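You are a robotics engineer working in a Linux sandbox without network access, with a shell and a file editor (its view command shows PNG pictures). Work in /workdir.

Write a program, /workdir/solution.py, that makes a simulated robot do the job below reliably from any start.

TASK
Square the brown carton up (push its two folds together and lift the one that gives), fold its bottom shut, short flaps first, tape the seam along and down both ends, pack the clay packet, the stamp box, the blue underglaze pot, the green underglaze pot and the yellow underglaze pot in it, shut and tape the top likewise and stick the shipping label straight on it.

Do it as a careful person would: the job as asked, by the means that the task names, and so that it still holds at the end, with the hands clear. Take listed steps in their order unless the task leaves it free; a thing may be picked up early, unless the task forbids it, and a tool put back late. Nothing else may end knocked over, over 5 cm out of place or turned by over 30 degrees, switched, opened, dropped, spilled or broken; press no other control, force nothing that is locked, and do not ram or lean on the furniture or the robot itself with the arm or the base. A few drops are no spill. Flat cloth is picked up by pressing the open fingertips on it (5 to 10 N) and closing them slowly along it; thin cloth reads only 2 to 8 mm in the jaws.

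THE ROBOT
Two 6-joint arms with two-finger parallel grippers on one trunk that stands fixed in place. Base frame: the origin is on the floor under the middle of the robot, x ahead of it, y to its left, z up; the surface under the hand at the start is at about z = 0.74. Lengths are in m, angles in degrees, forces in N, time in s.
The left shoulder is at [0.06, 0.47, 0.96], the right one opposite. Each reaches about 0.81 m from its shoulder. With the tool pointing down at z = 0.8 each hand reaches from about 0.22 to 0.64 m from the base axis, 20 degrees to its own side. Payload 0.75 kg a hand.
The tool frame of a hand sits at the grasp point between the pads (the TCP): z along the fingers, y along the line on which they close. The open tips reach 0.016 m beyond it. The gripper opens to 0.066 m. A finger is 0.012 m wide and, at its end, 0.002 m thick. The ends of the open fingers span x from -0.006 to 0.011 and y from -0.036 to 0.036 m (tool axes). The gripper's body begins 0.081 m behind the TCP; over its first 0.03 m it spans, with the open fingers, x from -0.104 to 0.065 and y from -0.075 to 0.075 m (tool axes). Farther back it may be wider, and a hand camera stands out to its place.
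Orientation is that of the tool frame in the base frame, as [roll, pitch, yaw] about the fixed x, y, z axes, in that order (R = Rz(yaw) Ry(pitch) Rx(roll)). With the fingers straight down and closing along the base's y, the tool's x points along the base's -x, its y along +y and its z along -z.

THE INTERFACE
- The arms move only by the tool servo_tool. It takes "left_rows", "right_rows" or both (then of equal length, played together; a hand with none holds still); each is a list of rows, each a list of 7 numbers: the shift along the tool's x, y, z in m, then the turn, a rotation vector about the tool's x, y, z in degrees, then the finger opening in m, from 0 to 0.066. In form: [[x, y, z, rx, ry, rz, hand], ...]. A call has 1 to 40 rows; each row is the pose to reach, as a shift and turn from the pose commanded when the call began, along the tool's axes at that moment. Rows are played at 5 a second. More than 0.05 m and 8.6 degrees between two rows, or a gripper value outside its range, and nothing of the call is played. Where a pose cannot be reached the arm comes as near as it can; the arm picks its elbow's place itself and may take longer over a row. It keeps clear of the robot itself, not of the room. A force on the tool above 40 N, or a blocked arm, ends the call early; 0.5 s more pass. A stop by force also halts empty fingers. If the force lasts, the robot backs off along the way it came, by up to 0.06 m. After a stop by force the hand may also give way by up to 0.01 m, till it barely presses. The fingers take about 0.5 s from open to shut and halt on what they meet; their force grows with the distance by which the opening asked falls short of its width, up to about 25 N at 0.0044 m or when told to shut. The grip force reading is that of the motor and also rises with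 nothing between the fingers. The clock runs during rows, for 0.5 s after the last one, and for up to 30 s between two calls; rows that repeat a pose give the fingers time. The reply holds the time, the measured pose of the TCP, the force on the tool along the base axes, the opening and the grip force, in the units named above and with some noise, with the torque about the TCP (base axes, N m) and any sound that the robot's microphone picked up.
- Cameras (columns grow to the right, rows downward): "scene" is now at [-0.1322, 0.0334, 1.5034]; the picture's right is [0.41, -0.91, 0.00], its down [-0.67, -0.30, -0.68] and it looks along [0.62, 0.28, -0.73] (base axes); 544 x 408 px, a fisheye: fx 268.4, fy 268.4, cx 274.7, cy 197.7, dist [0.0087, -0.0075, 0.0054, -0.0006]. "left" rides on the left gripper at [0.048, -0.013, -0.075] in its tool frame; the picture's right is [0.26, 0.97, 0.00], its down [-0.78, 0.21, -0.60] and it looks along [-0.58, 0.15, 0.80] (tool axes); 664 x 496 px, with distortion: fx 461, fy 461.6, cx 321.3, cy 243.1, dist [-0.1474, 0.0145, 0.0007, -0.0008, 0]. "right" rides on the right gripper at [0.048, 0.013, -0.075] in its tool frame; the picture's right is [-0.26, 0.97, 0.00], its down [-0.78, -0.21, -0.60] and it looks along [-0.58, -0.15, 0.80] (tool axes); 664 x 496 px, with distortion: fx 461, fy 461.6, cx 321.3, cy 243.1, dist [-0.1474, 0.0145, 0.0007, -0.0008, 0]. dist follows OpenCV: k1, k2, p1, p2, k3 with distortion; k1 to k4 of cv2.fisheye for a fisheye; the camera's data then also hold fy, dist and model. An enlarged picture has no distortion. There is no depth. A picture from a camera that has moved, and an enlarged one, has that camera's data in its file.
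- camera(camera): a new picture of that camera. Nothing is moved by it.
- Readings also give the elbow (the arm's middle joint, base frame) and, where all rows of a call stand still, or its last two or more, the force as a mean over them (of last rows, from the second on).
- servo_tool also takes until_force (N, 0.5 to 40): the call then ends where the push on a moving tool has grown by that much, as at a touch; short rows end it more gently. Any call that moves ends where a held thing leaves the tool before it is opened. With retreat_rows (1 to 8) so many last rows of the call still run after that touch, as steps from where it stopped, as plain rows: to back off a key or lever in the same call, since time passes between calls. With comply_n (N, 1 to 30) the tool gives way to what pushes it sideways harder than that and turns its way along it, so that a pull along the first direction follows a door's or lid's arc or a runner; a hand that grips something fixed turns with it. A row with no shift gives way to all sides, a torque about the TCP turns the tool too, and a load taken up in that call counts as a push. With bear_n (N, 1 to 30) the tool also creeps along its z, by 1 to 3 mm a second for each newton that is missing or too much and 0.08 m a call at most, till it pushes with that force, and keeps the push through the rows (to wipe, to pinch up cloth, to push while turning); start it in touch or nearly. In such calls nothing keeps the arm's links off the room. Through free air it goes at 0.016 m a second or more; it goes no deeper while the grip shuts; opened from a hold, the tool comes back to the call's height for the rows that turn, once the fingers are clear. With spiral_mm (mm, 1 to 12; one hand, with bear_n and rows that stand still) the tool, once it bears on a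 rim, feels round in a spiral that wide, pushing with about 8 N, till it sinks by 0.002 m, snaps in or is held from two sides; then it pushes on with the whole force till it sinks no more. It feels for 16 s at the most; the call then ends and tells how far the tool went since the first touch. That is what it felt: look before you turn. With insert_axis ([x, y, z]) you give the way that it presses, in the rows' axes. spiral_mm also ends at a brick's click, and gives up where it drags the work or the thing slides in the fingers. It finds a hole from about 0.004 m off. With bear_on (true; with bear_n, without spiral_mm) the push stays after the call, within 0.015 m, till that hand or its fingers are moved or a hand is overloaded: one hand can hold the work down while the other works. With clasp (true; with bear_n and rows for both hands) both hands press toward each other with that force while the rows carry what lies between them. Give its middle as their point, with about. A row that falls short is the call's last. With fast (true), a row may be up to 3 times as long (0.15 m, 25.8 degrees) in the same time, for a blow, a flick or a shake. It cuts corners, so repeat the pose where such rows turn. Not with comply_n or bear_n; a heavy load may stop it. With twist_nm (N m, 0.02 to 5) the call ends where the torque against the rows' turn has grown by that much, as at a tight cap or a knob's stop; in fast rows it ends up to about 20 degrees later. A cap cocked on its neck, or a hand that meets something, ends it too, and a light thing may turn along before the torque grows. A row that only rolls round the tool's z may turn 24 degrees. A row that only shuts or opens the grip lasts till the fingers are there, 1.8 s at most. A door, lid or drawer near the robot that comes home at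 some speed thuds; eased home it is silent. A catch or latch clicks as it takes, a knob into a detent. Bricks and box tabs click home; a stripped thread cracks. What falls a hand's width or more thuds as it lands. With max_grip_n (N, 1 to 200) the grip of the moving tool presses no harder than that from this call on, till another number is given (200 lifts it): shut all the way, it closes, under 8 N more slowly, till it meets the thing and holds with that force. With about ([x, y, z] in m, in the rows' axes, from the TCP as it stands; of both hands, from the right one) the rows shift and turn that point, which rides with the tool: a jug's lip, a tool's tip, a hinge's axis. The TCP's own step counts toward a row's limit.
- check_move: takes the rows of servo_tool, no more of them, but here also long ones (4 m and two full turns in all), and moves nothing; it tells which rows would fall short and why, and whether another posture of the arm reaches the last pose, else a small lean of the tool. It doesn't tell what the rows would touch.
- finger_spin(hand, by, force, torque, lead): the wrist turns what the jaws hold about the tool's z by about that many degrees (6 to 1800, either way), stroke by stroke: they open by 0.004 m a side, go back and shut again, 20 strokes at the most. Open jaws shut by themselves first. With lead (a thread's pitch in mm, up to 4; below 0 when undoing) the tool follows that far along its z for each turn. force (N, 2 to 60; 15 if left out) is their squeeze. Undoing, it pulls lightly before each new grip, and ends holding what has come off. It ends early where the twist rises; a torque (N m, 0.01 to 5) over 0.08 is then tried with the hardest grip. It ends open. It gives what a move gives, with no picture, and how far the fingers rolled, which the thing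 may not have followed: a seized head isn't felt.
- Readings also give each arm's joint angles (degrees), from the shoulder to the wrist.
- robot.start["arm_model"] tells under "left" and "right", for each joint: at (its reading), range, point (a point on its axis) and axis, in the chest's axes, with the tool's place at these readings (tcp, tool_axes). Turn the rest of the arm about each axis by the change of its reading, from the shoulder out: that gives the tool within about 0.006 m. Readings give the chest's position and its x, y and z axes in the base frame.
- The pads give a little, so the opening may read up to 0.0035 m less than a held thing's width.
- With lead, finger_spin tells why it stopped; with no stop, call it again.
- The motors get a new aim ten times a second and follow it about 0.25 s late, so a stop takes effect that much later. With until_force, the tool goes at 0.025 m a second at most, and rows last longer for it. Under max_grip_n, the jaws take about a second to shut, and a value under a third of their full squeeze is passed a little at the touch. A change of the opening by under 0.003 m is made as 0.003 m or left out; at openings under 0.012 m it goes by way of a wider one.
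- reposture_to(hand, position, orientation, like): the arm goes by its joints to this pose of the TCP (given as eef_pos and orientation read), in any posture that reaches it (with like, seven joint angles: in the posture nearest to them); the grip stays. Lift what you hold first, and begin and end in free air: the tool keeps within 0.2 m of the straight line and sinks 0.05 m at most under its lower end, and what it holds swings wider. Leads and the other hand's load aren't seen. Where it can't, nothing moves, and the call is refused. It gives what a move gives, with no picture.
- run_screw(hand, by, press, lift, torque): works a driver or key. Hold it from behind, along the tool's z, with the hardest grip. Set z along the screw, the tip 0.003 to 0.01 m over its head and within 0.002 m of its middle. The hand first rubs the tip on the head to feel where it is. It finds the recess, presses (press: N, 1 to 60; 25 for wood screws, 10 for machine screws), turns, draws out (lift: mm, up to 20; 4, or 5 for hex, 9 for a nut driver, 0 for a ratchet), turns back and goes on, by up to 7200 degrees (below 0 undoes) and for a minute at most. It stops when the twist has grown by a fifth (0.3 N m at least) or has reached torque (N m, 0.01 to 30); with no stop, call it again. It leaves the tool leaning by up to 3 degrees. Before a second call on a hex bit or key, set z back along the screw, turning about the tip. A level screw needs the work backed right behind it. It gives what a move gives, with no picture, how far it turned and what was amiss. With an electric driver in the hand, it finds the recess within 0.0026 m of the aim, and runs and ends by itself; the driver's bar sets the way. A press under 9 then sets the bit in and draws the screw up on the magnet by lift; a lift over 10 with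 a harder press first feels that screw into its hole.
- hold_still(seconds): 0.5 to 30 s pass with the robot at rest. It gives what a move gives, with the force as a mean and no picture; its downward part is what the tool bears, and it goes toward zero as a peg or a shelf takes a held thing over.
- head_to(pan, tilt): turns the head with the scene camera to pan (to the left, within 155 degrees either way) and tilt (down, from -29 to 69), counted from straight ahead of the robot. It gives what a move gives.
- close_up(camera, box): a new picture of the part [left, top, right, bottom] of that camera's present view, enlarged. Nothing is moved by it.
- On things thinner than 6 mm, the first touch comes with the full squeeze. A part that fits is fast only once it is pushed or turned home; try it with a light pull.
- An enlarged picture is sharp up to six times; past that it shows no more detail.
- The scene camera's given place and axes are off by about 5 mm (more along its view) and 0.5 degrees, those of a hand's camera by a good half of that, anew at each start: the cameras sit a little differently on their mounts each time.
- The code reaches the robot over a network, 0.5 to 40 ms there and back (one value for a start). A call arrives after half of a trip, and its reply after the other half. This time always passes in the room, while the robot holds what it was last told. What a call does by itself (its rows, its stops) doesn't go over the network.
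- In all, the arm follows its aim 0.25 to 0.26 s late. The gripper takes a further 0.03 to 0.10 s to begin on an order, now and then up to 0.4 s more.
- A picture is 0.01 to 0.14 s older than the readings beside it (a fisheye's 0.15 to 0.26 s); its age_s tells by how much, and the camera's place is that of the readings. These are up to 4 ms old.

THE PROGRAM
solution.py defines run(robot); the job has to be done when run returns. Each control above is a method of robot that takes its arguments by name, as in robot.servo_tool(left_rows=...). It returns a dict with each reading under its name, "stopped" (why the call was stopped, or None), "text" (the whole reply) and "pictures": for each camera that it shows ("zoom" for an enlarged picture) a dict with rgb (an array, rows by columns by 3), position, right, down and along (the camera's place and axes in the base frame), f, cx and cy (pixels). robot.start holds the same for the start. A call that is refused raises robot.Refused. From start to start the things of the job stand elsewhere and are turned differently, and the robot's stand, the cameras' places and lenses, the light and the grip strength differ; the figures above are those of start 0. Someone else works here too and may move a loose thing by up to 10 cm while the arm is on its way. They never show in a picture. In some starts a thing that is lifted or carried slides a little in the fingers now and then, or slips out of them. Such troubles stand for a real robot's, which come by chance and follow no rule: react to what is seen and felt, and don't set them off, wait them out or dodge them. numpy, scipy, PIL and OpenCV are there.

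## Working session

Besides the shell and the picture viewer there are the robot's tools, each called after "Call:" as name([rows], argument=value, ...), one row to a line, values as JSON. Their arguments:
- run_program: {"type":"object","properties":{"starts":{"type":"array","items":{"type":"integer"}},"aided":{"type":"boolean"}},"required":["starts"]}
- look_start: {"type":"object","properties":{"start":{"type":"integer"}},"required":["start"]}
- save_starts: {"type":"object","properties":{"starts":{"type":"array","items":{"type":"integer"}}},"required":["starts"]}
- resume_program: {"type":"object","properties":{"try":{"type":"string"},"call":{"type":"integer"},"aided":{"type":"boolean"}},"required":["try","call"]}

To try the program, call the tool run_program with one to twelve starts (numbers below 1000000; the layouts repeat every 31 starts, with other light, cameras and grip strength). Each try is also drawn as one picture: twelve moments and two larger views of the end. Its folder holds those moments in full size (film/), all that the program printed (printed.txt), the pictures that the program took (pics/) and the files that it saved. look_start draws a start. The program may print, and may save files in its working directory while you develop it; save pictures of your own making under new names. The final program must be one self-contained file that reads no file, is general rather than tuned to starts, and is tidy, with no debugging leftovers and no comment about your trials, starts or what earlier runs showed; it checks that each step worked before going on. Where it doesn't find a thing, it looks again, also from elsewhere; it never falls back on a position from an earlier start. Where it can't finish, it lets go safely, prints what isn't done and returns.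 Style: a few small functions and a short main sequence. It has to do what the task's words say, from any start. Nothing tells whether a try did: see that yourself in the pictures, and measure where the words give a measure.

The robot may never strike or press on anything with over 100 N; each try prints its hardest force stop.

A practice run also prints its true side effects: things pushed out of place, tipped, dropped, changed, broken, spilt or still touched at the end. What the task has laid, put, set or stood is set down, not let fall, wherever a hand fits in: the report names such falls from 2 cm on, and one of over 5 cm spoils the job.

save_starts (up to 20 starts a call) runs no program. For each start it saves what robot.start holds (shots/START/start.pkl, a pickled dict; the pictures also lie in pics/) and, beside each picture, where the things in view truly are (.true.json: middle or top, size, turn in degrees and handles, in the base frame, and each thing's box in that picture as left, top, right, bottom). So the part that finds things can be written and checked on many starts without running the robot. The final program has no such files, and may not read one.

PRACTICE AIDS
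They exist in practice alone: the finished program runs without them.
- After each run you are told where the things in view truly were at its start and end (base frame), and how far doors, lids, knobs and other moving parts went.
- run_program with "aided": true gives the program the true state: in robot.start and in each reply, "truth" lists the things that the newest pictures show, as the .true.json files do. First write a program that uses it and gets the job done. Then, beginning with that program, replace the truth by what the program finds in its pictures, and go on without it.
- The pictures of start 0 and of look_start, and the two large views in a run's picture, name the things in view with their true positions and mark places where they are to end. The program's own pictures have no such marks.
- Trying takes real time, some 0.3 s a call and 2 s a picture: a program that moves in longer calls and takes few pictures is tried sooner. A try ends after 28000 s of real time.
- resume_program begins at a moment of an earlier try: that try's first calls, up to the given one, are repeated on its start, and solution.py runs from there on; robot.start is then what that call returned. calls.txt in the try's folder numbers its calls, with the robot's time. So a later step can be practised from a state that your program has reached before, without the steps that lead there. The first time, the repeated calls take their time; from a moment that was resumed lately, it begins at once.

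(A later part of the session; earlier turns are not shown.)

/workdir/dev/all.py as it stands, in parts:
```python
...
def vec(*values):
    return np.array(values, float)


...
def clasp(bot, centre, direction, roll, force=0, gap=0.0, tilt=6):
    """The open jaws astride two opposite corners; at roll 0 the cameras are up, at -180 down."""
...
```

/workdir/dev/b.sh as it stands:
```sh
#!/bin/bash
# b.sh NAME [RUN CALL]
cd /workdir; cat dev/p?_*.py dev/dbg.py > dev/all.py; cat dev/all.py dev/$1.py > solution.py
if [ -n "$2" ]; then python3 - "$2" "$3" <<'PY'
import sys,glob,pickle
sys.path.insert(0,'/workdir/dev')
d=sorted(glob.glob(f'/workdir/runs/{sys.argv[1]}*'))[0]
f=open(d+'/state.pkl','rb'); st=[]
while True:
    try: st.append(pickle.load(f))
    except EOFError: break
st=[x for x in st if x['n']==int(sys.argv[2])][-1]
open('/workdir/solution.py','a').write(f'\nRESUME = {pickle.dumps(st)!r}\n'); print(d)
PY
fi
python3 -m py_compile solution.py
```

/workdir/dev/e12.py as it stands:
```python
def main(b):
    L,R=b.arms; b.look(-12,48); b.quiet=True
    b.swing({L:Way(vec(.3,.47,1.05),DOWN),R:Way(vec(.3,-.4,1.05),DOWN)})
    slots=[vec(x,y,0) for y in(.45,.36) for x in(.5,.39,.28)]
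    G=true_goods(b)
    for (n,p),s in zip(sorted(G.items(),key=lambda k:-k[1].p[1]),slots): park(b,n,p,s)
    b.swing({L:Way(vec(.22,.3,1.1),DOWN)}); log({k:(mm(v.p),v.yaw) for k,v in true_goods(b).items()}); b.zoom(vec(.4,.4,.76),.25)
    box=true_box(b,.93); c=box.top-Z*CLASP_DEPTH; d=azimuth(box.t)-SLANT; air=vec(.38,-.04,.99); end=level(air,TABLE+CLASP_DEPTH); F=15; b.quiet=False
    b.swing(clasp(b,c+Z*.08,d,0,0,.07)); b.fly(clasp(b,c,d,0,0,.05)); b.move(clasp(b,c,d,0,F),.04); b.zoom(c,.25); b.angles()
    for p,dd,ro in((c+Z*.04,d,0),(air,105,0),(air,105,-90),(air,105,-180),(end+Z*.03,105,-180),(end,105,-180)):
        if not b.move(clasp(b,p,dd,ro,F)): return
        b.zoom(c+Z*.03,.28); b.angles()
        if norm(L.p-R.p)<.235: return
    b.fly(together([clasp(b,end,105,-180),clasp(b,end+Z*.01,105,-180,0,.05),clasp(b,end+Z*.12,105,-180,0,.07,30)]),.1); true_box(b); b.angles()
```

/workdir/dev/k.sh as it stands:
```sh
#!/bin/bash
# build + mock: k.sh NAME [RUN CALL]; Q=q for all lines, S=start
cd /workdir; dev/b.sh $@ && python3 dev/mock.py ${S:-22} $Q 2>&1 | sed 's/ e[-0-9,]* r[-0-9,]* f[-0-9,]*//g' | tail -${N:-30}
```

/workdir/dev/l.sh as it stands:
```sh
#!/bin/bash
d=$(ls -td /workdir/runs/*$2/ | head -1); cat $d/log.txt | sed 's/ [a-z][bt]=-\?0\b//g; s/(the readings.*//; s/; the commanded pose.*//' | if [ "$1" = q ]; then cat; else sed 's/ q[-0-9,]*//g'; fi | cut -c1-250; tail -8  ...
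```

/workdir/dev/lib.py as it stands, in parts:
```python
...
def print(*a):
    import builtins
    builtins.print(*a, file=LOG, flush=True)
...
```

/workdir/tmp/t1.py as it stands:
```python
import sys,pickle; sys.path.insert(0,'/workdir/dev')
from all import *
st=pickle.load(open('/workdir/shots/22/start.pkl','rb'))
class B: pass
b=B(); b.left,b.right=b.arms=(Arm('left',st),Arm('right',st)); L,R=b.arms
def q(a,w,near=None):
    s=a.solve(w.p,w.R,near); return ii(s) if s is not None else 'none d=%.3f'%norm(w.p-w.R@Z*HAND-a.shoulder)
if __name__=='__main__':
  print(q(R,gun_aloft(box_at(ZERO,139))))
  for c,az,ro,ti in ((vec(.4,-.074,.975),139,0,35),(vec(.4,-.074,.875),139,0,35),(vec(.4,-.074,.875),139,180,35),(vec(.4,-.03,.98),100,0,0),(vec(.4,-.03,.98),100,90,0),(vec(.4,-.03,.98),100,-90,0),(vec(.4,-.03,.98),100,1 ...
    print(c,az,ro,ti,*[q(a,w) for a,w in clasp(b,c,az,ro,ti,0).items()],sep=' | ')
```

```bash
cd /workdir/tmp; cat > t2.py <<'E'
from t1 import *
for x,y in((.34,-.04),(.38,-.04),(.44,-.04),(.44,-.08)):
  for d in(90,100,110):
    print(x,y,d,*[' / '.join(q(a,w) for a,w in clasp(b,vec(x,y,z),d,0,0,g).items()) for z,g in((.864,.05),(.806,0),(.806,.05))],sep=' | ')
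E
python3 t2.py
```

```text
0.34 | -0.04 | 90 | 24,35,128,112,77,16 / 10,33,133,98,82,13 | 32,47,119,120,77,12 / 19,46,127,108,82,7 | 24,46,124,113,80,9 / 10,46,129,99,83,5
0.34 | -0.04 | 100 | 32,32,140,131,79,6 / 9,38,119,86,85,24 | 39,46,128,139,79,4 / 17,48,114,95,82,17 | 32,45,135,132,84,-1 / 9,48,115,87,85,17
0.34 | -0.04 | 110 | 45,31,148,155,83,0 / 10,44,103,78,91,33 | 50,45,134,160,84,0 / 17,52,100,84,86,27 | 45,46,143,155,92,-4 / 10,53,99,78,90,28
0.38 | -0.04 | 90 | 22,37,120,108,76,22 / 8,36,125,96,82,20 | 29,49,111,116,75,18 / 17,47,119,105,80,14 | 22,48,116,109,78,15 / 8,47,121,97,82,12
0.38 | -0.04 | 100 | 28,33,133,126,76,11 / 8,41,109,85,86,30 | 35,47,122,133,76,8 / 15,51,105,92,82,24 | 28,46,129,127,80,5 / 8,51,106,86,85,24
0.38 | -0.04 | 110 | 38,31,142,148,78,3 / 9,48,92,78,93,39 | 44,46,129,153,79,3 / 15,56,90,83,88,34 | 38,45,137,149,86,-1 / 9,57,88,77,91,34
0.44 | -0.04 | 90 | 19,42,107,103,75,31 / 7,40,111,93,81,29 | 25,53,98,109,73,27 / 14,51,105,101,79,24 | 19,52,103,104,77,25 / 7,50,107,94,82,22
0.44 | -0.04 | 100 | 23,37,121,119,72,19 / 7,47,94,84,87,39 | 29,49,110,126,72,16 / 13,56,90,89,83,34 | 23,48,117,121,76,13 / 7,56,90,84,87,34
0.44 | -0.04 | 110 | 31,34,132,139,73,10 / 8,56,73,78,96,50 | 37,47,119,145,73,8 / 13,64,71,81,90,45 | 31,46,128,140,79,4 / 8,65,68,77,95,46
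0.44 | -0.08 | 90 | 24,43,103,107,72,32 / 1,40,112,88,84,28 | 30,55,93,113,70,29 / 9,50,107,96,81,23 | 24,53,99,109,74,26 / 1,50,108,89,84,22
0.44 | -0.08 | 100 | 29,38,117,124,69,20 / 2,47,95,80,90,38 | 35,51,105,130,68,18 / 8,55,92,85,86,33 | 29,49,113,126,73,15 / 2,56,91,80,90,33
0.44 | -0.08 | 110 | 37,35,127,145,69,10 / 3,56,74,75,99,48 | 42,48,114,150,68,9 / 9,62,74,78,93,43 | 37,46,123,146,75,6 / 3,64,70,74,98,44
```

```bash
cd /workdir; sed -i 's/clasp(b,c+Z\*.08,d,0,0,.07)/clasp(b,c+Z*.08,d,12,0,.07)/; s/clasp(b,c,d,0,0,.05)/clasp(b,c,d,12,0,.05)/; s/clasp(b,c,d,0,F)/clasp(b,c,d,12,F)/; s/(c+Z\*.04,d,0),(air,105,0),(air,105,-90)/(c+Z*.04,d,12),(air,100,12),(air,100,-78)/; s/105,-180/100,-168/g; s/if norm(L.p-R.p)<.235: return/if norm(L.p-R.p)<.225 and b.last.get("t"): return/' dev/e12.py; Q=q dev/k.sh e12 048 108
```

```text
/workdir/runs/048_start22
167 L p322,139,934 w40 q34,14,143,137,65,28 | R p441,-257,944 w40 q3,35,99,77,95,57 |
168 L p328,112,867 w40 q38,33,136,143,76,18 | R p431,-234,864 w40 q6,45,99,78,91,46 |
169 L p335,53,875 w40 q45,34,126,147,69,22 | R p390,-159,871 w40 q17,43,102,84,87,47 |
171 L p332,56,919 w40 q45,26,129,145,64,26 | R p389,-160,911 w40 q17,37,103,83,88,52 |
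173 L p346,78,1005 w40 q37,12,125,123,57,46 | R p377,-146,998 w40 q20,21,110,89,82,61 |
175 L p346,78,1005 w40 q37,12,125,123,57,-44 | R p377,-146,998 w40 q20,21,110,89,82,-30 |
177 L p346,78,1005 w40 q37,12,125,123,57,-134 | R p377,-146,998 w40 q20,21,110,89,82,-120 |
179 L p348,77,845 w40 q37,41,123,133,74,-157 | R p379,-145,840 w40 q20,46,107,92,83,-141 |
181 L p348,76,815 w40 q37,46,121,133,76,-160 | R p379,-145,810 w40 q20,51,105,92,83,-144 |
183 L p346,158,941 w40 q29,4,131,94,43,-115 | R p416,-239,941 w40 q9,19,109,65,73,-113 |
```

Call:
resume_program(try="048_start22", call=108, aided=true)

```text
start 22: the program ran to its end; ended at 345 s after 76 calls; force stops 0; side effects: none; picture: runs/054_start22/film.png
truly, at the start (base frame, m): brown carton middle [0.429, -0.042, 0.742], turned -90.0 degrees; clay packet middle [0.393, 0.279, 0.759], turned 7.0 degrees; brown carton inside top [0.38, -0.042, 0.818], turned -90.0 degrees; stamp box middle [0.492, 0.137, 0.756], turned -51.0 degrees; blue underglaze pot middle [0.34, 0.128, 0.763], turned -78.0 degrees; green underglaze pot middle [0.501, 0.263, 0.763], turned 10.0 degrees; yellow underglaze pot middle [0.318, 0.215, 0.763], turned 116.0 degrees; shipping label middle [0.613, 0.182, 0.815], turned -79.0 degrees; brown carton left bottom flap middle [0.339, -0.007, 0.748], turned to 0.0 degrees (shut 90.0, open 0.0); brown carton front bottom flap middle [0.335, -0.042, 0.742], turned to 0.0 degrees (shut 90.0, open 0.0); label feeder middle [0.639, 0.186, 0.777], turned -79.0 degrees; brown carton left wall middle [0.429, -0.007, 0.748], turned to 2.0 degrees (shut 90.0, open 0.0); brown carton back bottom flap middle [0.335, -0.192, 0.751], turned to 0.0 degrees (shut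 90.0, open 0.0); brown carton left top flap middle [0.519, -0.007, 0.748], turned to 0.0 degrees (shut 90.0, open 0.0); brown carton back wall middle [0.429, -0.192, 0.751], turned to 178.0 degrees (shut 90.0, open 0.0); middle mould piece middle [0.5, 0.579, 0.779], turned -85.0 degrees
truly, at the end (base frame, m): brown carton middle [0.45, -0.065, 0.797], turned -102.0 degrees; clay packet middle [0.499, 0.45, 0.759], turned 91.0 degrees; stamp box middle [0.504, 0.36, 0.756], turned -91.0 degrees; blue underglaze pot middle [0.391, 0.358, 0.763], turned -78.0 degrees; green underglaze pot middle [0.391, 0.448, 0.763], turned 10.0 degrees; yellow underglaze pot middle [0.28, 0.45, 0.763], turned 116.0 degrees; shipping label middle [0.613, 0.182, 0.815], turned -79.0 degrees; brown carton right top flap middle [0.353, -0.163, 0.889], turned to -0.0 degrees (shut 90.0, open 0.0); brown carton left top flap middle [0.399, 0.056, 0.889], turned to 0.1 degrees (shut 90.0, open 0.0); brown carton right wall middle [0.351, -0.162, 0.799], turned to 87.4 degrees (shut 90.0, open 0.0); brown carton left wall middle [0.397, 0.057, 0.799], turned to 87.4 degrees (shut 90.0, open 0.0); brown carton front top flap middle [0.451, -0.066, 0.891], turned to 1.2 degrees (shut 90.0, open 0.0); brown carton back top flap middle [0.3, -0.04, 0.895], turned to -0.8 degrees (shut 90.0, open 0.0); brown carton right bottom flap middle [0.356, -0.124, 0.75], turned to 94.2 degrees (shut 90.0, open 0.0); brown carton left bottom flap middle [0.39, 0.02, 0.751], turned to 95.1 degrees (shut 90.0, open 0.0); brown carton back wall middle [0.298, -0.04, 0.801], turned to 92.6 degrees (shut 90.0, open 0.0)
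truly, parts that move: brown carton left bottom flap turns from 90 (shut) to 0 (open) degrees: 0 at the start, 0 to 95.2 on the way, 95.1 at the end; brown carton front bottom flap turns from 90 (shut) to 0 (open) degrees: 0 at the start, 0 to 90.5 on the way, 90.4 at the end; brown carton left wall turns from 90 (shut) to 0 (open) degrees: 2 at the start, 2 to 88.6 on the way, 87.4 at the end; brown carton back bottom flap turns from 90 (shut) to 0 (open) degrees: 0 at the start, 0 to 88.7 on the way, 88.6 at the end; brown carton left top flap turns from 90 (shut) to 0 (open) degrees: 0 at the start, 0 to 0.1 on the way, 0.1 at the end; brown carton back wall turns from 90 (shut) to 0 (open) degrees: 178 at the start, 91.4 to 178 on the way, 92.6 at the end; brown carton right bottom flap turns from 90 (shut) to 0 (open) degrees: 94.3 at the start, 94.2 to 94.3 on the way, 94.2 at the end; brown carton right wall turns from 90 (shut) to 0 (open) degrees: 88.5 at the start, 87.4 to 88.6 on the way, 87.4 at the end
```

```bash
cd /workdir; dev/l.sh | sed 's/ lb=94//; s/ rb=94//'; python3 dev/m.py - 4 400 zoom
```

```text
   grip clay packet 0.0528
   grip green pot 0.039
   grip yellow pot 0.039
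   grip stamp box 0.0496
   grip blue pot 0.039
{'clay packet': ('499,450,759', 91.0), 'stamp box': ('504,360,756', -91.0), 'blue pot': ('391,358,763', 90), 'green pot': ('391,448,763', 90), 'yellow pot': ('280,450,763', 90)}
   box 403,-72,930 141
167 L p346,122,945 e1,-2,-1 r0,0,0 f1,-1,2 w40 | R p459,-267,943 e-1,1,-3 r-1,0,0 f-5,1,1 w40 |
168 L p351,104,866 e0,-1,0 r0,0,0 f-1,3,2 w40 | R p455,-248,865 e0,0,0 r0,0,0 f-5,0,2 w40 |
169 L p370,59,870 e4,2,5 r-1,0,1 f-12,24,8 w40 | R p448,-208,863 e7,-7,-3 r0,0,-2 f12,-17,-5 w41 |
   T bw=92 fb=90 ft=1 lw=88 rw=88 ('368,-136,873', -39.0, 90) ('416,-76,922', -39.0, None)
171 L p367,58,899 e1,1,-7 r0,1,0 f-3,15,-6 w40 | R p449,-208,904 e9,-7,-2 r0,0,-2 f11,-16,-3 w40 |
   T bw=92 fb=90 ft=1 lb=95 lw=88 rw=88 ('368,-137,907', -38.0, 91) ('413,-74,956', -38.0, None)
173 L p354,90,989 e-2,-2,-3 r0,1,0 f-1,13,-4 w40 | R p415,-182,990 e11,-10,-1 r0,0,-2 f10,-16,-2 w41 |
   T bw=93 fb=90 ft=1 lb=95 lw=87 rw=87 ('341,-105,995', -43.0, 90) ('391,-47,1045', -43.0, None)
175 L p363,100,987 e7,7,-4 r1,1,1 f-1,18,-4 w39 | R p412,-180,994 e9,-8,3 r0,0,-2 f8,-20,1 w40 |
   T bw=93 fb=90 lb=95 lw=87 rw=87 ('375,-94,933', -71.0, 37) ('325,-59,1002', -71.0, None)
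177 L p354,94,987 e-2,2,-5 r1,-1,-1 f-3,17,-2 w40 | R p410,-180,993 e7,-8,1 r0,0,-1 f7,-17,-1 w39 |
   T bw=93 ft=1 lb=95 lw=87 rw=87 ('443,-68,962', -105.0, 85) ('363,-54,920', -105.0, None)
179 L p348,89,834 e-9,-3,-4 r1,0,-2 f-9,19,3 w41 | R p415,-180,841 e12,-8,3 r0,-1,-2 f3,-19,2 w39 |
   T bw=93 fb=90 ft=1 lb=95 lw=87 rw=87 ('442,-63,810', -101.0, 86)
181 L p348,84,822 e-9,-8,14 r-2,-1,-3 f-14,28,19 w42 | R p422,-182,816 e18,-10,9 r1,-1,-3 f4,-25,8 w39 |
   T bw=93 fb=90 ft=1 lb=95 lw=87 rw=87 ('448,-61,801', -99.0, 91)
183 L p344,160,932 e0,1,-2 r-1,0,0 f0,1,-3 w40 | R p416,-240,934 e1,0,0 r0,0,0 f0,0,-2 w40 |
   no inside
   T bt=-1 bw=93 ft=1 lb=95 lw=87 rw=87 ('450,-65,797', -102.0, 89)
/workdir/runs/054_start22 12
```

View /workdir/tmp/m.png

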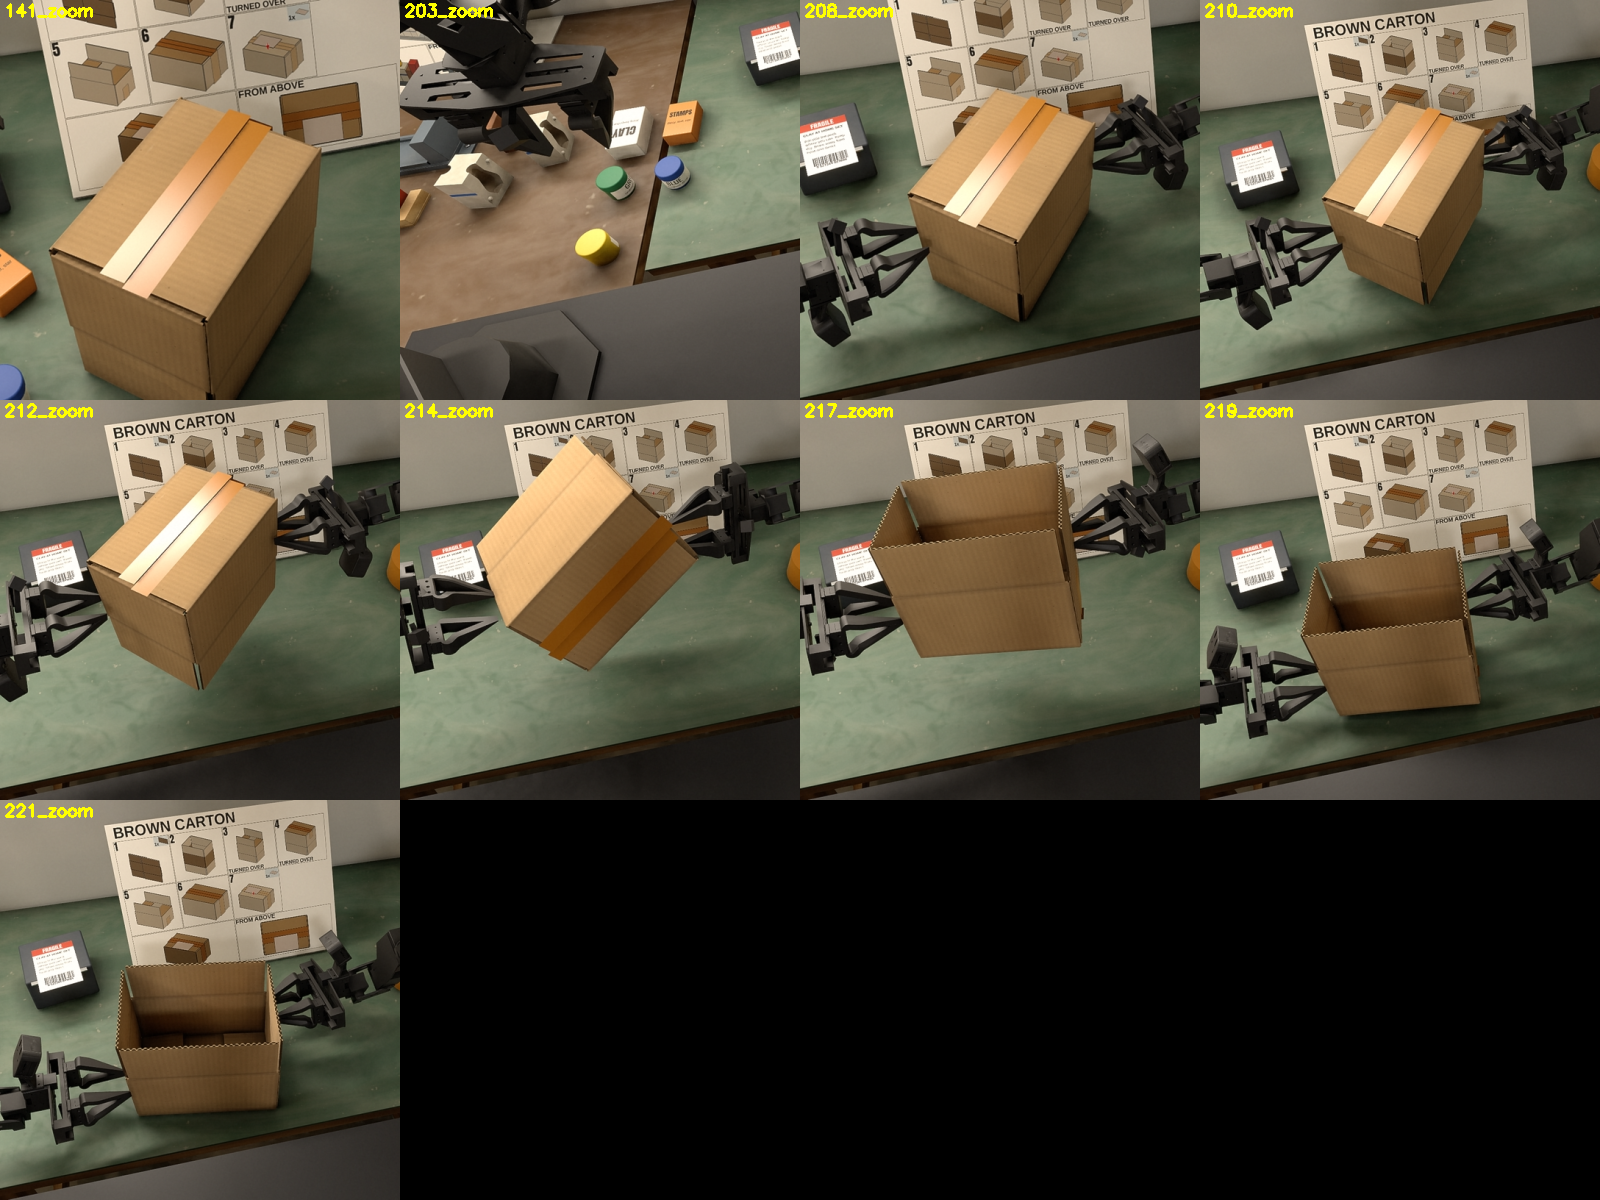

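```bash
cd /workdir; ls; ls dev; wc -l dev/*.py; cat dev/p0_base.py
```

```text
__pycache__
dev
pics
runs
shots
solution.py
start0
tmp
all.py
b.sh
dbg.py
e1.py
e10.py
e11.py
e12.py
e2.py
e3.py
e4.py
e5.py
e6.py
e7.py
e8.py
e9.py
gunlib.py
k.sh
l.sh
lib.py
m.py
mock.py
old
p0_base.py
p2_moves.py
p3_flaps.py
p4_tape.py
p5_items.py
x10.py
x10_ok.py
  623 dev/all.py
   87 dev/dbg.py
   37 dev/e1.py
   41 dev/e10.py
    7 dev/e11.py
   14 dev/e12.py
   33 dev/e2.py
   22 dev/e3.py
   15 dev/e4.py
   26 dev/e5.py
   22 dev/e6.py
   19 dev/e7.py
    6 dev/e8.py
   22 dev/e9.py
   28 dev/gunlib.py
  174 dev/lib.py
   26 dev/m.py
   37 dev/mock.py
  306 dev/p0_base.py
   28 dev/p2_moves.py
   67 dev/p3_flaps.py
   91 dev/p4_tape.py
   44 dev/p5_items.py
   13 dev/x10.py
   13 dev/x10_ok.py
 1801 total
from collections import namedtuple

import cv2
import numpy as np
from scipy.optimize import least_squares
from scipy.spatial.transform import Rotation

TABLE = 0.74
X, Y, Z = np.eye(3)
ZERO = np.zeros(3)


class Failure(Exception):
    """A step did not work."""


# ---------------------------------------------------------------- geometry

def vec(*values):
    return np.array(values, float)


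def norm(v):
    return float(np.linalg.norm(v))


def unit(v):
    return np.asarray(v, float) / norm(v)


def cos(degrees):
    return np.cos(np.radians(degrees))


def sin(degrees):
    return np.sin(np.radians(degrees))


def wrap(degrees, period=360):
    return (degrees + period / 2) % period - period / 2


def heading(degrees):
    return vec(cos(degrees), sin(degrees), 0)


def azimuth(v):
    return float(np.degrees(np.arctan2(v[1], v[0])))


def level(p, z=0.0):
    return vec(p[0], p[1], z)


def turned(rotvec):
    return Rotation.from_rotvec(rotvec, degrees=True).as_matrix()


def rot(axis, degrees):
    return turned(unit(axis) * degrees)


def rotvec(R):
    return Rotation.from_matrix(R).as_rotvec(degrees=True)


def frame(z, y=None, x=None):
    """Tool axes with the fingers along z, and y or x as near as can be to the one given."""
    z = unit(z)
    y = unit(np.cross(z, x) if y is None else y - np.dot(y, z) * z)
    return np.column_stack([np.cross(y, z), y, z])


def sloped(direction, degrees):
    """A level direction, tipped down."""
    return direction * cos(degrees) - Z * sin(degrees)


DOWN = frame(-Z, Y)


# ---------------------------------------------------------------- arms

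UPPER_ARM, FOREARM, HAND, BEND = 0.3058, 0.3, 0.1997, 11.27
TIP, OPEN, REACH = 0.016, 0.066, 0.58
JOINT_RANGE = np.array([[-172, 172], [-100, 68], [5, 175], [-172, 172], [-102, 124], [-172, 172]])
STIFFNESS = vec(75, 230, 160, 100, 170, 12)
FRICTION = vec(0.25, 0.5, 0.38, 0.14, 0.12, 0.38)
SAG = vec(0, 0.4, 0.1, 0, 0, 0)

# A waypoint: place, axes, opening, and the force that the hand is to exert. None keeps what was.
Way = namedtuple('Way', 'p R grip push', defaults=(None,) * 4)


class Arm:
    """The readings, the aim and the kinematics of one arm."""

    def __init__(self, side, reply):
        self.side, self.sign = side, 1 if side == 'left' else -1
        self.shoulder = vec(0.06, 0.47 * self.sign, 0.96)
        self.hold(0, ZERO, ZERO)
        self.read(reply)
        self.aim_here(min(self.width, OPEN))

    def read(self, reply):
        key = self.side + '_'
        if key + 'eef_pos' in reply:
            self.p = np.array(reply[key + 'eef_pos'])
            self.R = Rotation.from_euler('xyz', reply[key + 'orientation'], degrees=True).as_matrix()
            self.force = np.array(reply[key + 'contact_force'])
            self.width = reply[key + 'width']
            self.q = np.array(reply[key + 'joint angles'])[[0, 1, 3, 4, 5, 6]]

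    def hold(self, weight, middle, lever):
        """The weight in the hand, its middle and the point that pushes (tool axes)."""
        self.weight, self.middle, self.lever = weight, middle, lever

    def aim_here(self, grip):
        self.goal = Way(self.p, self.R, grip, ZERO)
        self.command = (self.p, self.R)
        self.goal_q, self.slack = self.q, np.zeros(6)

    def chain(self, q):
        """The tool's place and axes, the joints' axes and a point on each."""
        base = rot(Z, -self.sign * q[0])
        elbow = self.shoulder + base @ rot(Y, q[1] + BEND) @ Z * UPPER_ARM
        fore = base @ rot(Y, q[1] + q[2])
        wrist = elbow + fore @ Z * FOREARM
        roll = fore @ rot(Z, -self.sign * q[3])
        R = roll @ rot(Y, q[4]) @ rot(Z, -self.sign * q[5])
        axes = [-self.sign * Z, base @ Y, base @ Y, -self.sign * fore @ Z, roll @ Y, -self.sign * R @ Z]
        return wrist + R @ Z * HAND, R, np.array(axes), np.array([self.shoulder] * 2 + [elbow] + [wrist] * 3)

    def solve(self, p, R, near=None):
        """Joint angles for a pose (those nearest to near, else with the wrist bent down), or None."""
        w = p - R @ Z * HAND - self.shoulder
        d = norm(w)
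        if not 0.1 < d < UPPER_ARM + FOREARM - 0.003:
            return None
        lean = np.degrees(np.arctan2(norm(w[:2]), w[2]))
        upper = lean - np.degrees(np.arccos((UPPER_ARM ** 2 + d * d - FOREARM ** 2) / (2 * UPPER_ARM * d))) - BEND
        fore = lean + np.degrees(np.arccos((FOREARM ** 2 + d * d - UPPER_ARM ** 2) / (2 * FOREARM * d)))
        M = (rot(Z, azimuth(w)) @ rot(Y, fore)).T @ R
        found = []
        for s in (1, -1):
            q = vec(-self.sign * azimuth(w), upper, fore - upper, -self.sign * azimuth(s * M[:, 2]),
                    s * np.degrees(np.arccos(np.clip(M[2, 2], -1, 1))), -self.sign * azimuth(s * M[2] * (-1, 1, 1)))
            if np.all((q > JOINT_RANGE[:, 0]) & (q < JOINT_RANGE[:, 1])):
                found.append(q)
        if near is not None:
            found.sort(key=lambda q: norm(q - near))
        return found[0] if found else None

    def compensate(self, way):
        """The pose to command so that the soft joints come to rest at way and exert its push."""
        q = self.solve(way.p, way.R, self.goal_q)
        if q is None:
            return way.p, way.R
        self.slack = np.clip(self.slack + (q - self.goal_q) * 4, -FRICTION, FRICTION)
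        self.goal_q = q
        _, _, axes, points = self.chain(q)
        torque = sum(np.sum(axes * np.cross(way.p + way.R @ at - points, force), axis=1)
                     for at, force in ((self.lever, way.push), (self.middle, Z * self.weight)))
        return self.chain(q + self.slack - SAG + np.degrees(torque / STIFFNESS))[:2]

    def trim(self, gain=0.8):
        """Take what the free arm misses its goal by as an offset of the command."""
        p, R = self.command
        self.command = (p + gain * (self.p - self.goal.p), turned(gain * rotvec(self.R @ self.goal.R.T)) @ R)

    def tip(self):
        return self.p + self.R @ Z * TIP

    def touch(self, point, R, grip=None, push=None):
        """The waypoint with the fingertips at point; the hand leans from R as far as its reach needs."""
        axis = np.cross(R @ Z, point - self.shoulder)
        for lean in range(45):
            leant = rot(axis, lean) @ R
            if norm(point - leant @ Z * (HAND + TIP) - self.shoulder) < REACH:
                break
        return Way(point - leant @ Z * TIP, leant, grip, push)


def between(a, b, t):
    return Way(a.p + (b.p - a.p) * t, turned(rotvec(b.R @ a.R.T) * t) @ a.R, b.grip, a.push + (b.push - a.push) * t)


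def at_tip(point, R, grip=None, push=None, across=0.0):
    """The waypoint that puts the fingertips (or the point across from their middle) at point."""
    return Way(point - R @ vec(0, across, TIP), R, grip, push)


class Robot:
    """Both arms and the cameras."""

    def __init__(self, api):
        self.api = api
        self.left, self.right = Arm('left', api.start), Arm('right', api.start)
        self.arms = (self.left, self.right)
        self.scene = api.start['pictures'].get('scene')

    def call(self, name, **arguments):
        reply = getattr(self.api, name)(**arguments)
        for arm in self.arms:
            arm.read(reply)
        return reply

    def move(self, paths, speed=0.08, turn=30, **options):
        """Play {arm: waypoints} together, waypoint by waypoint. False if the arms were stopped."""
        paths = {arm: [path] if isinstance(path, Way) else list(path) for arm, path in paths.items()}
        steps, last = [], {arm: arm.goal for arm in paths}
        for i in range(max(map(len, paths.values()))):
            ends = {arm: Way(*(old if new is None else new for new, old in zip(path[min(i, len(path) - 1)], last[arm])))
                    for arm, path in paths.items()}
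            seconds = max(max(norm(ends[a].p - last[a].p) / speed, norm(rotvec(ends[a].R @ last[a].R.T)) / turn,
                              norm(ends[a].push - last[a].push) / 15) for a in paths)
            count = max(1, int(np.ceil(seconds * 5 - 1e-6)))
            steps += [{a: between(last[a], ends[a], (k + 1) / count) for a in paths} for k in range(count)]
            last = ends
        return all(self.play(steps[i:i + 38], options) for i in range(0, len(steps), 38))

    def play(self, steps, options):
        tracks = {arm: [(*arm.compensate(step[arm]), step[arm].grip) for step in steps] for arm in steps[0]}
        gap = max(max(norm(t[0][0] - a.command[0]) / 0.045, norm(rotvec(t[0][1] @ a.command[1].T)) / 8)
                  for a, t in tracks.items())
        rows = {}
        for arm, track in tracks.items():
            p0, R0 = arm.command
            first = [(*between(Way(p0, R0, 0, ZERO), Way(*track[0][:2], 0, ZERO), k / np.ceil(gap))[:2], track[0][2])
                     for k in range(1, int(np.ceil(gap)))]
            rows[arm.side + '_rows'] = [[*map(float, R0.T @ (p - p0)), *map(float, rotvec(R0.T @ R)), float(grip)]
                                        for p, R, grip in first + track]
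        reply = self.call('servo_tool', **rows, **options)
        for arm, track in tracks.items():
            arm.goal, arm.command = steps[-1][arm], track[-1][:2]
            if reply['stopped']:
                arm.aim_here(arm.goal.grip)
        return not reply['stopped']

    def fly(self, paths, speed=0.17, turn=36):
        """A move through free air."""
        if not self.move(paths, speed, turn):
            raise Failure('an arm met something on its way')
        for arm in paths:
            arm.trim()

    def swing(self, goals, speed=0.17):
        """Go to {arm: waypoint} by the joints."""
        ends = {arm: arm.solve(way.p, way.R) for arm, way in goals.items()}
        if any(q is None for q in ends.values()):
            raise Failure('a pose is out of reach')
        poses = {arm: [arm.chain(arm.goal_q + (q - arm.goal_q) * t)[:2] for t in np.linspace(0, 1, 201)]
                 for arm, q in ends.items()}
        pace = np.max([[max(norm(b[0] - a[0]) / speed, norm(rotvec(b[1] @ a[1].T)) / 36) for a, b in zip(ps, ps[1:])]
                       for ps in poses.values()], axis=0).cumsum()
        marks = np.searchsorted(pace, np.linspace(0, pace[-1], int(pace[-1] * 5.5) + 2)[1:] - 1e-9) + 1
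        self.fly({arm: [Way(*ps[k], goals[arm].grip, goals[arm].push) for k in marks] for arm, ps in poses.items()},
                 speed * 1.1, 39)

    def picture(self, camera):
        picture = self.call('camera', camera=camera)['pictures'][camera]
        if camera == 'scene':
            self.scene = picture
        return picture

    def look(self, pan, tilt):
        self.call('head_to', pan=pan, tilt=tilt)
        return self.picture('scene')

    def zoom(self, point, radius):
        """An enlarged picture from the head's camera of what lies within radius of point."""
        u, v = project(self.scene, point)[0]
        half = radius / norm(point - self.scene['position']) * self.scene['f']
        height, width = self.scene['rgb'].shape[:2]
        box = [max(0, u - half), max(0, v - half), min(width - 1, u + half), min(height - 1, v + half)]
        return self.call('close_up', camera='scene', box=[int(b) for b in box])['pictures']['zoom']


# ---------------------------------------------------------------- cameras

def lens(picture):
    matrix = np.array([[picture['f'], 0, picture['cx']], [0, picture.get('fy', picture['f']), picture['cy']], [0, 0, 1]])
    axes = np.array([picture['right'], picture['down'], picture['along']], float)
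    return matrix, np.array(picture.get('dist', np.zeros(5)), float), axes


def project(picture, points):
    matrix, dist, axes = lens(picture)
    q = (np.reshape(points, (-1, 3)) - picture['position']) @ axes.T
    flat = q[:, :2] / np.maximum(q[:, 2:], 1e-3)
    if picture.get('model') == 'fisheye':
        return cv2.fisheye.distortPoints(flat[:, None], matrix, dist)[:, 0]
    r2 = np.minimum(np.sum(flat ** 2, axis=1, keepdims=True), 2)
    return flat * (1 + dist[0] * r2 + dist[1] * r2 ** 2) * matrix.diagonal()[:2] + matrix[:2, 2]


def rays(picture, pixels):
    matrix, dist, axes = lens(picture)
    undistort = cv2.fisheye.undistortPoints if picture.get('model') == 'fisheye' else cv2.undistortPoints
    flat = undistort(np.array(pixels, float).reshape(-1, 1, 2), matrix, dist)[:, 0]
    return flat @ axes[:2] + axes[2]


def on_level(picture, pixels, z):
    d = rays(picture, pixels)
    return picture['position'] + d * ((z - picture['position'][2]) / d[:, 2:])
```

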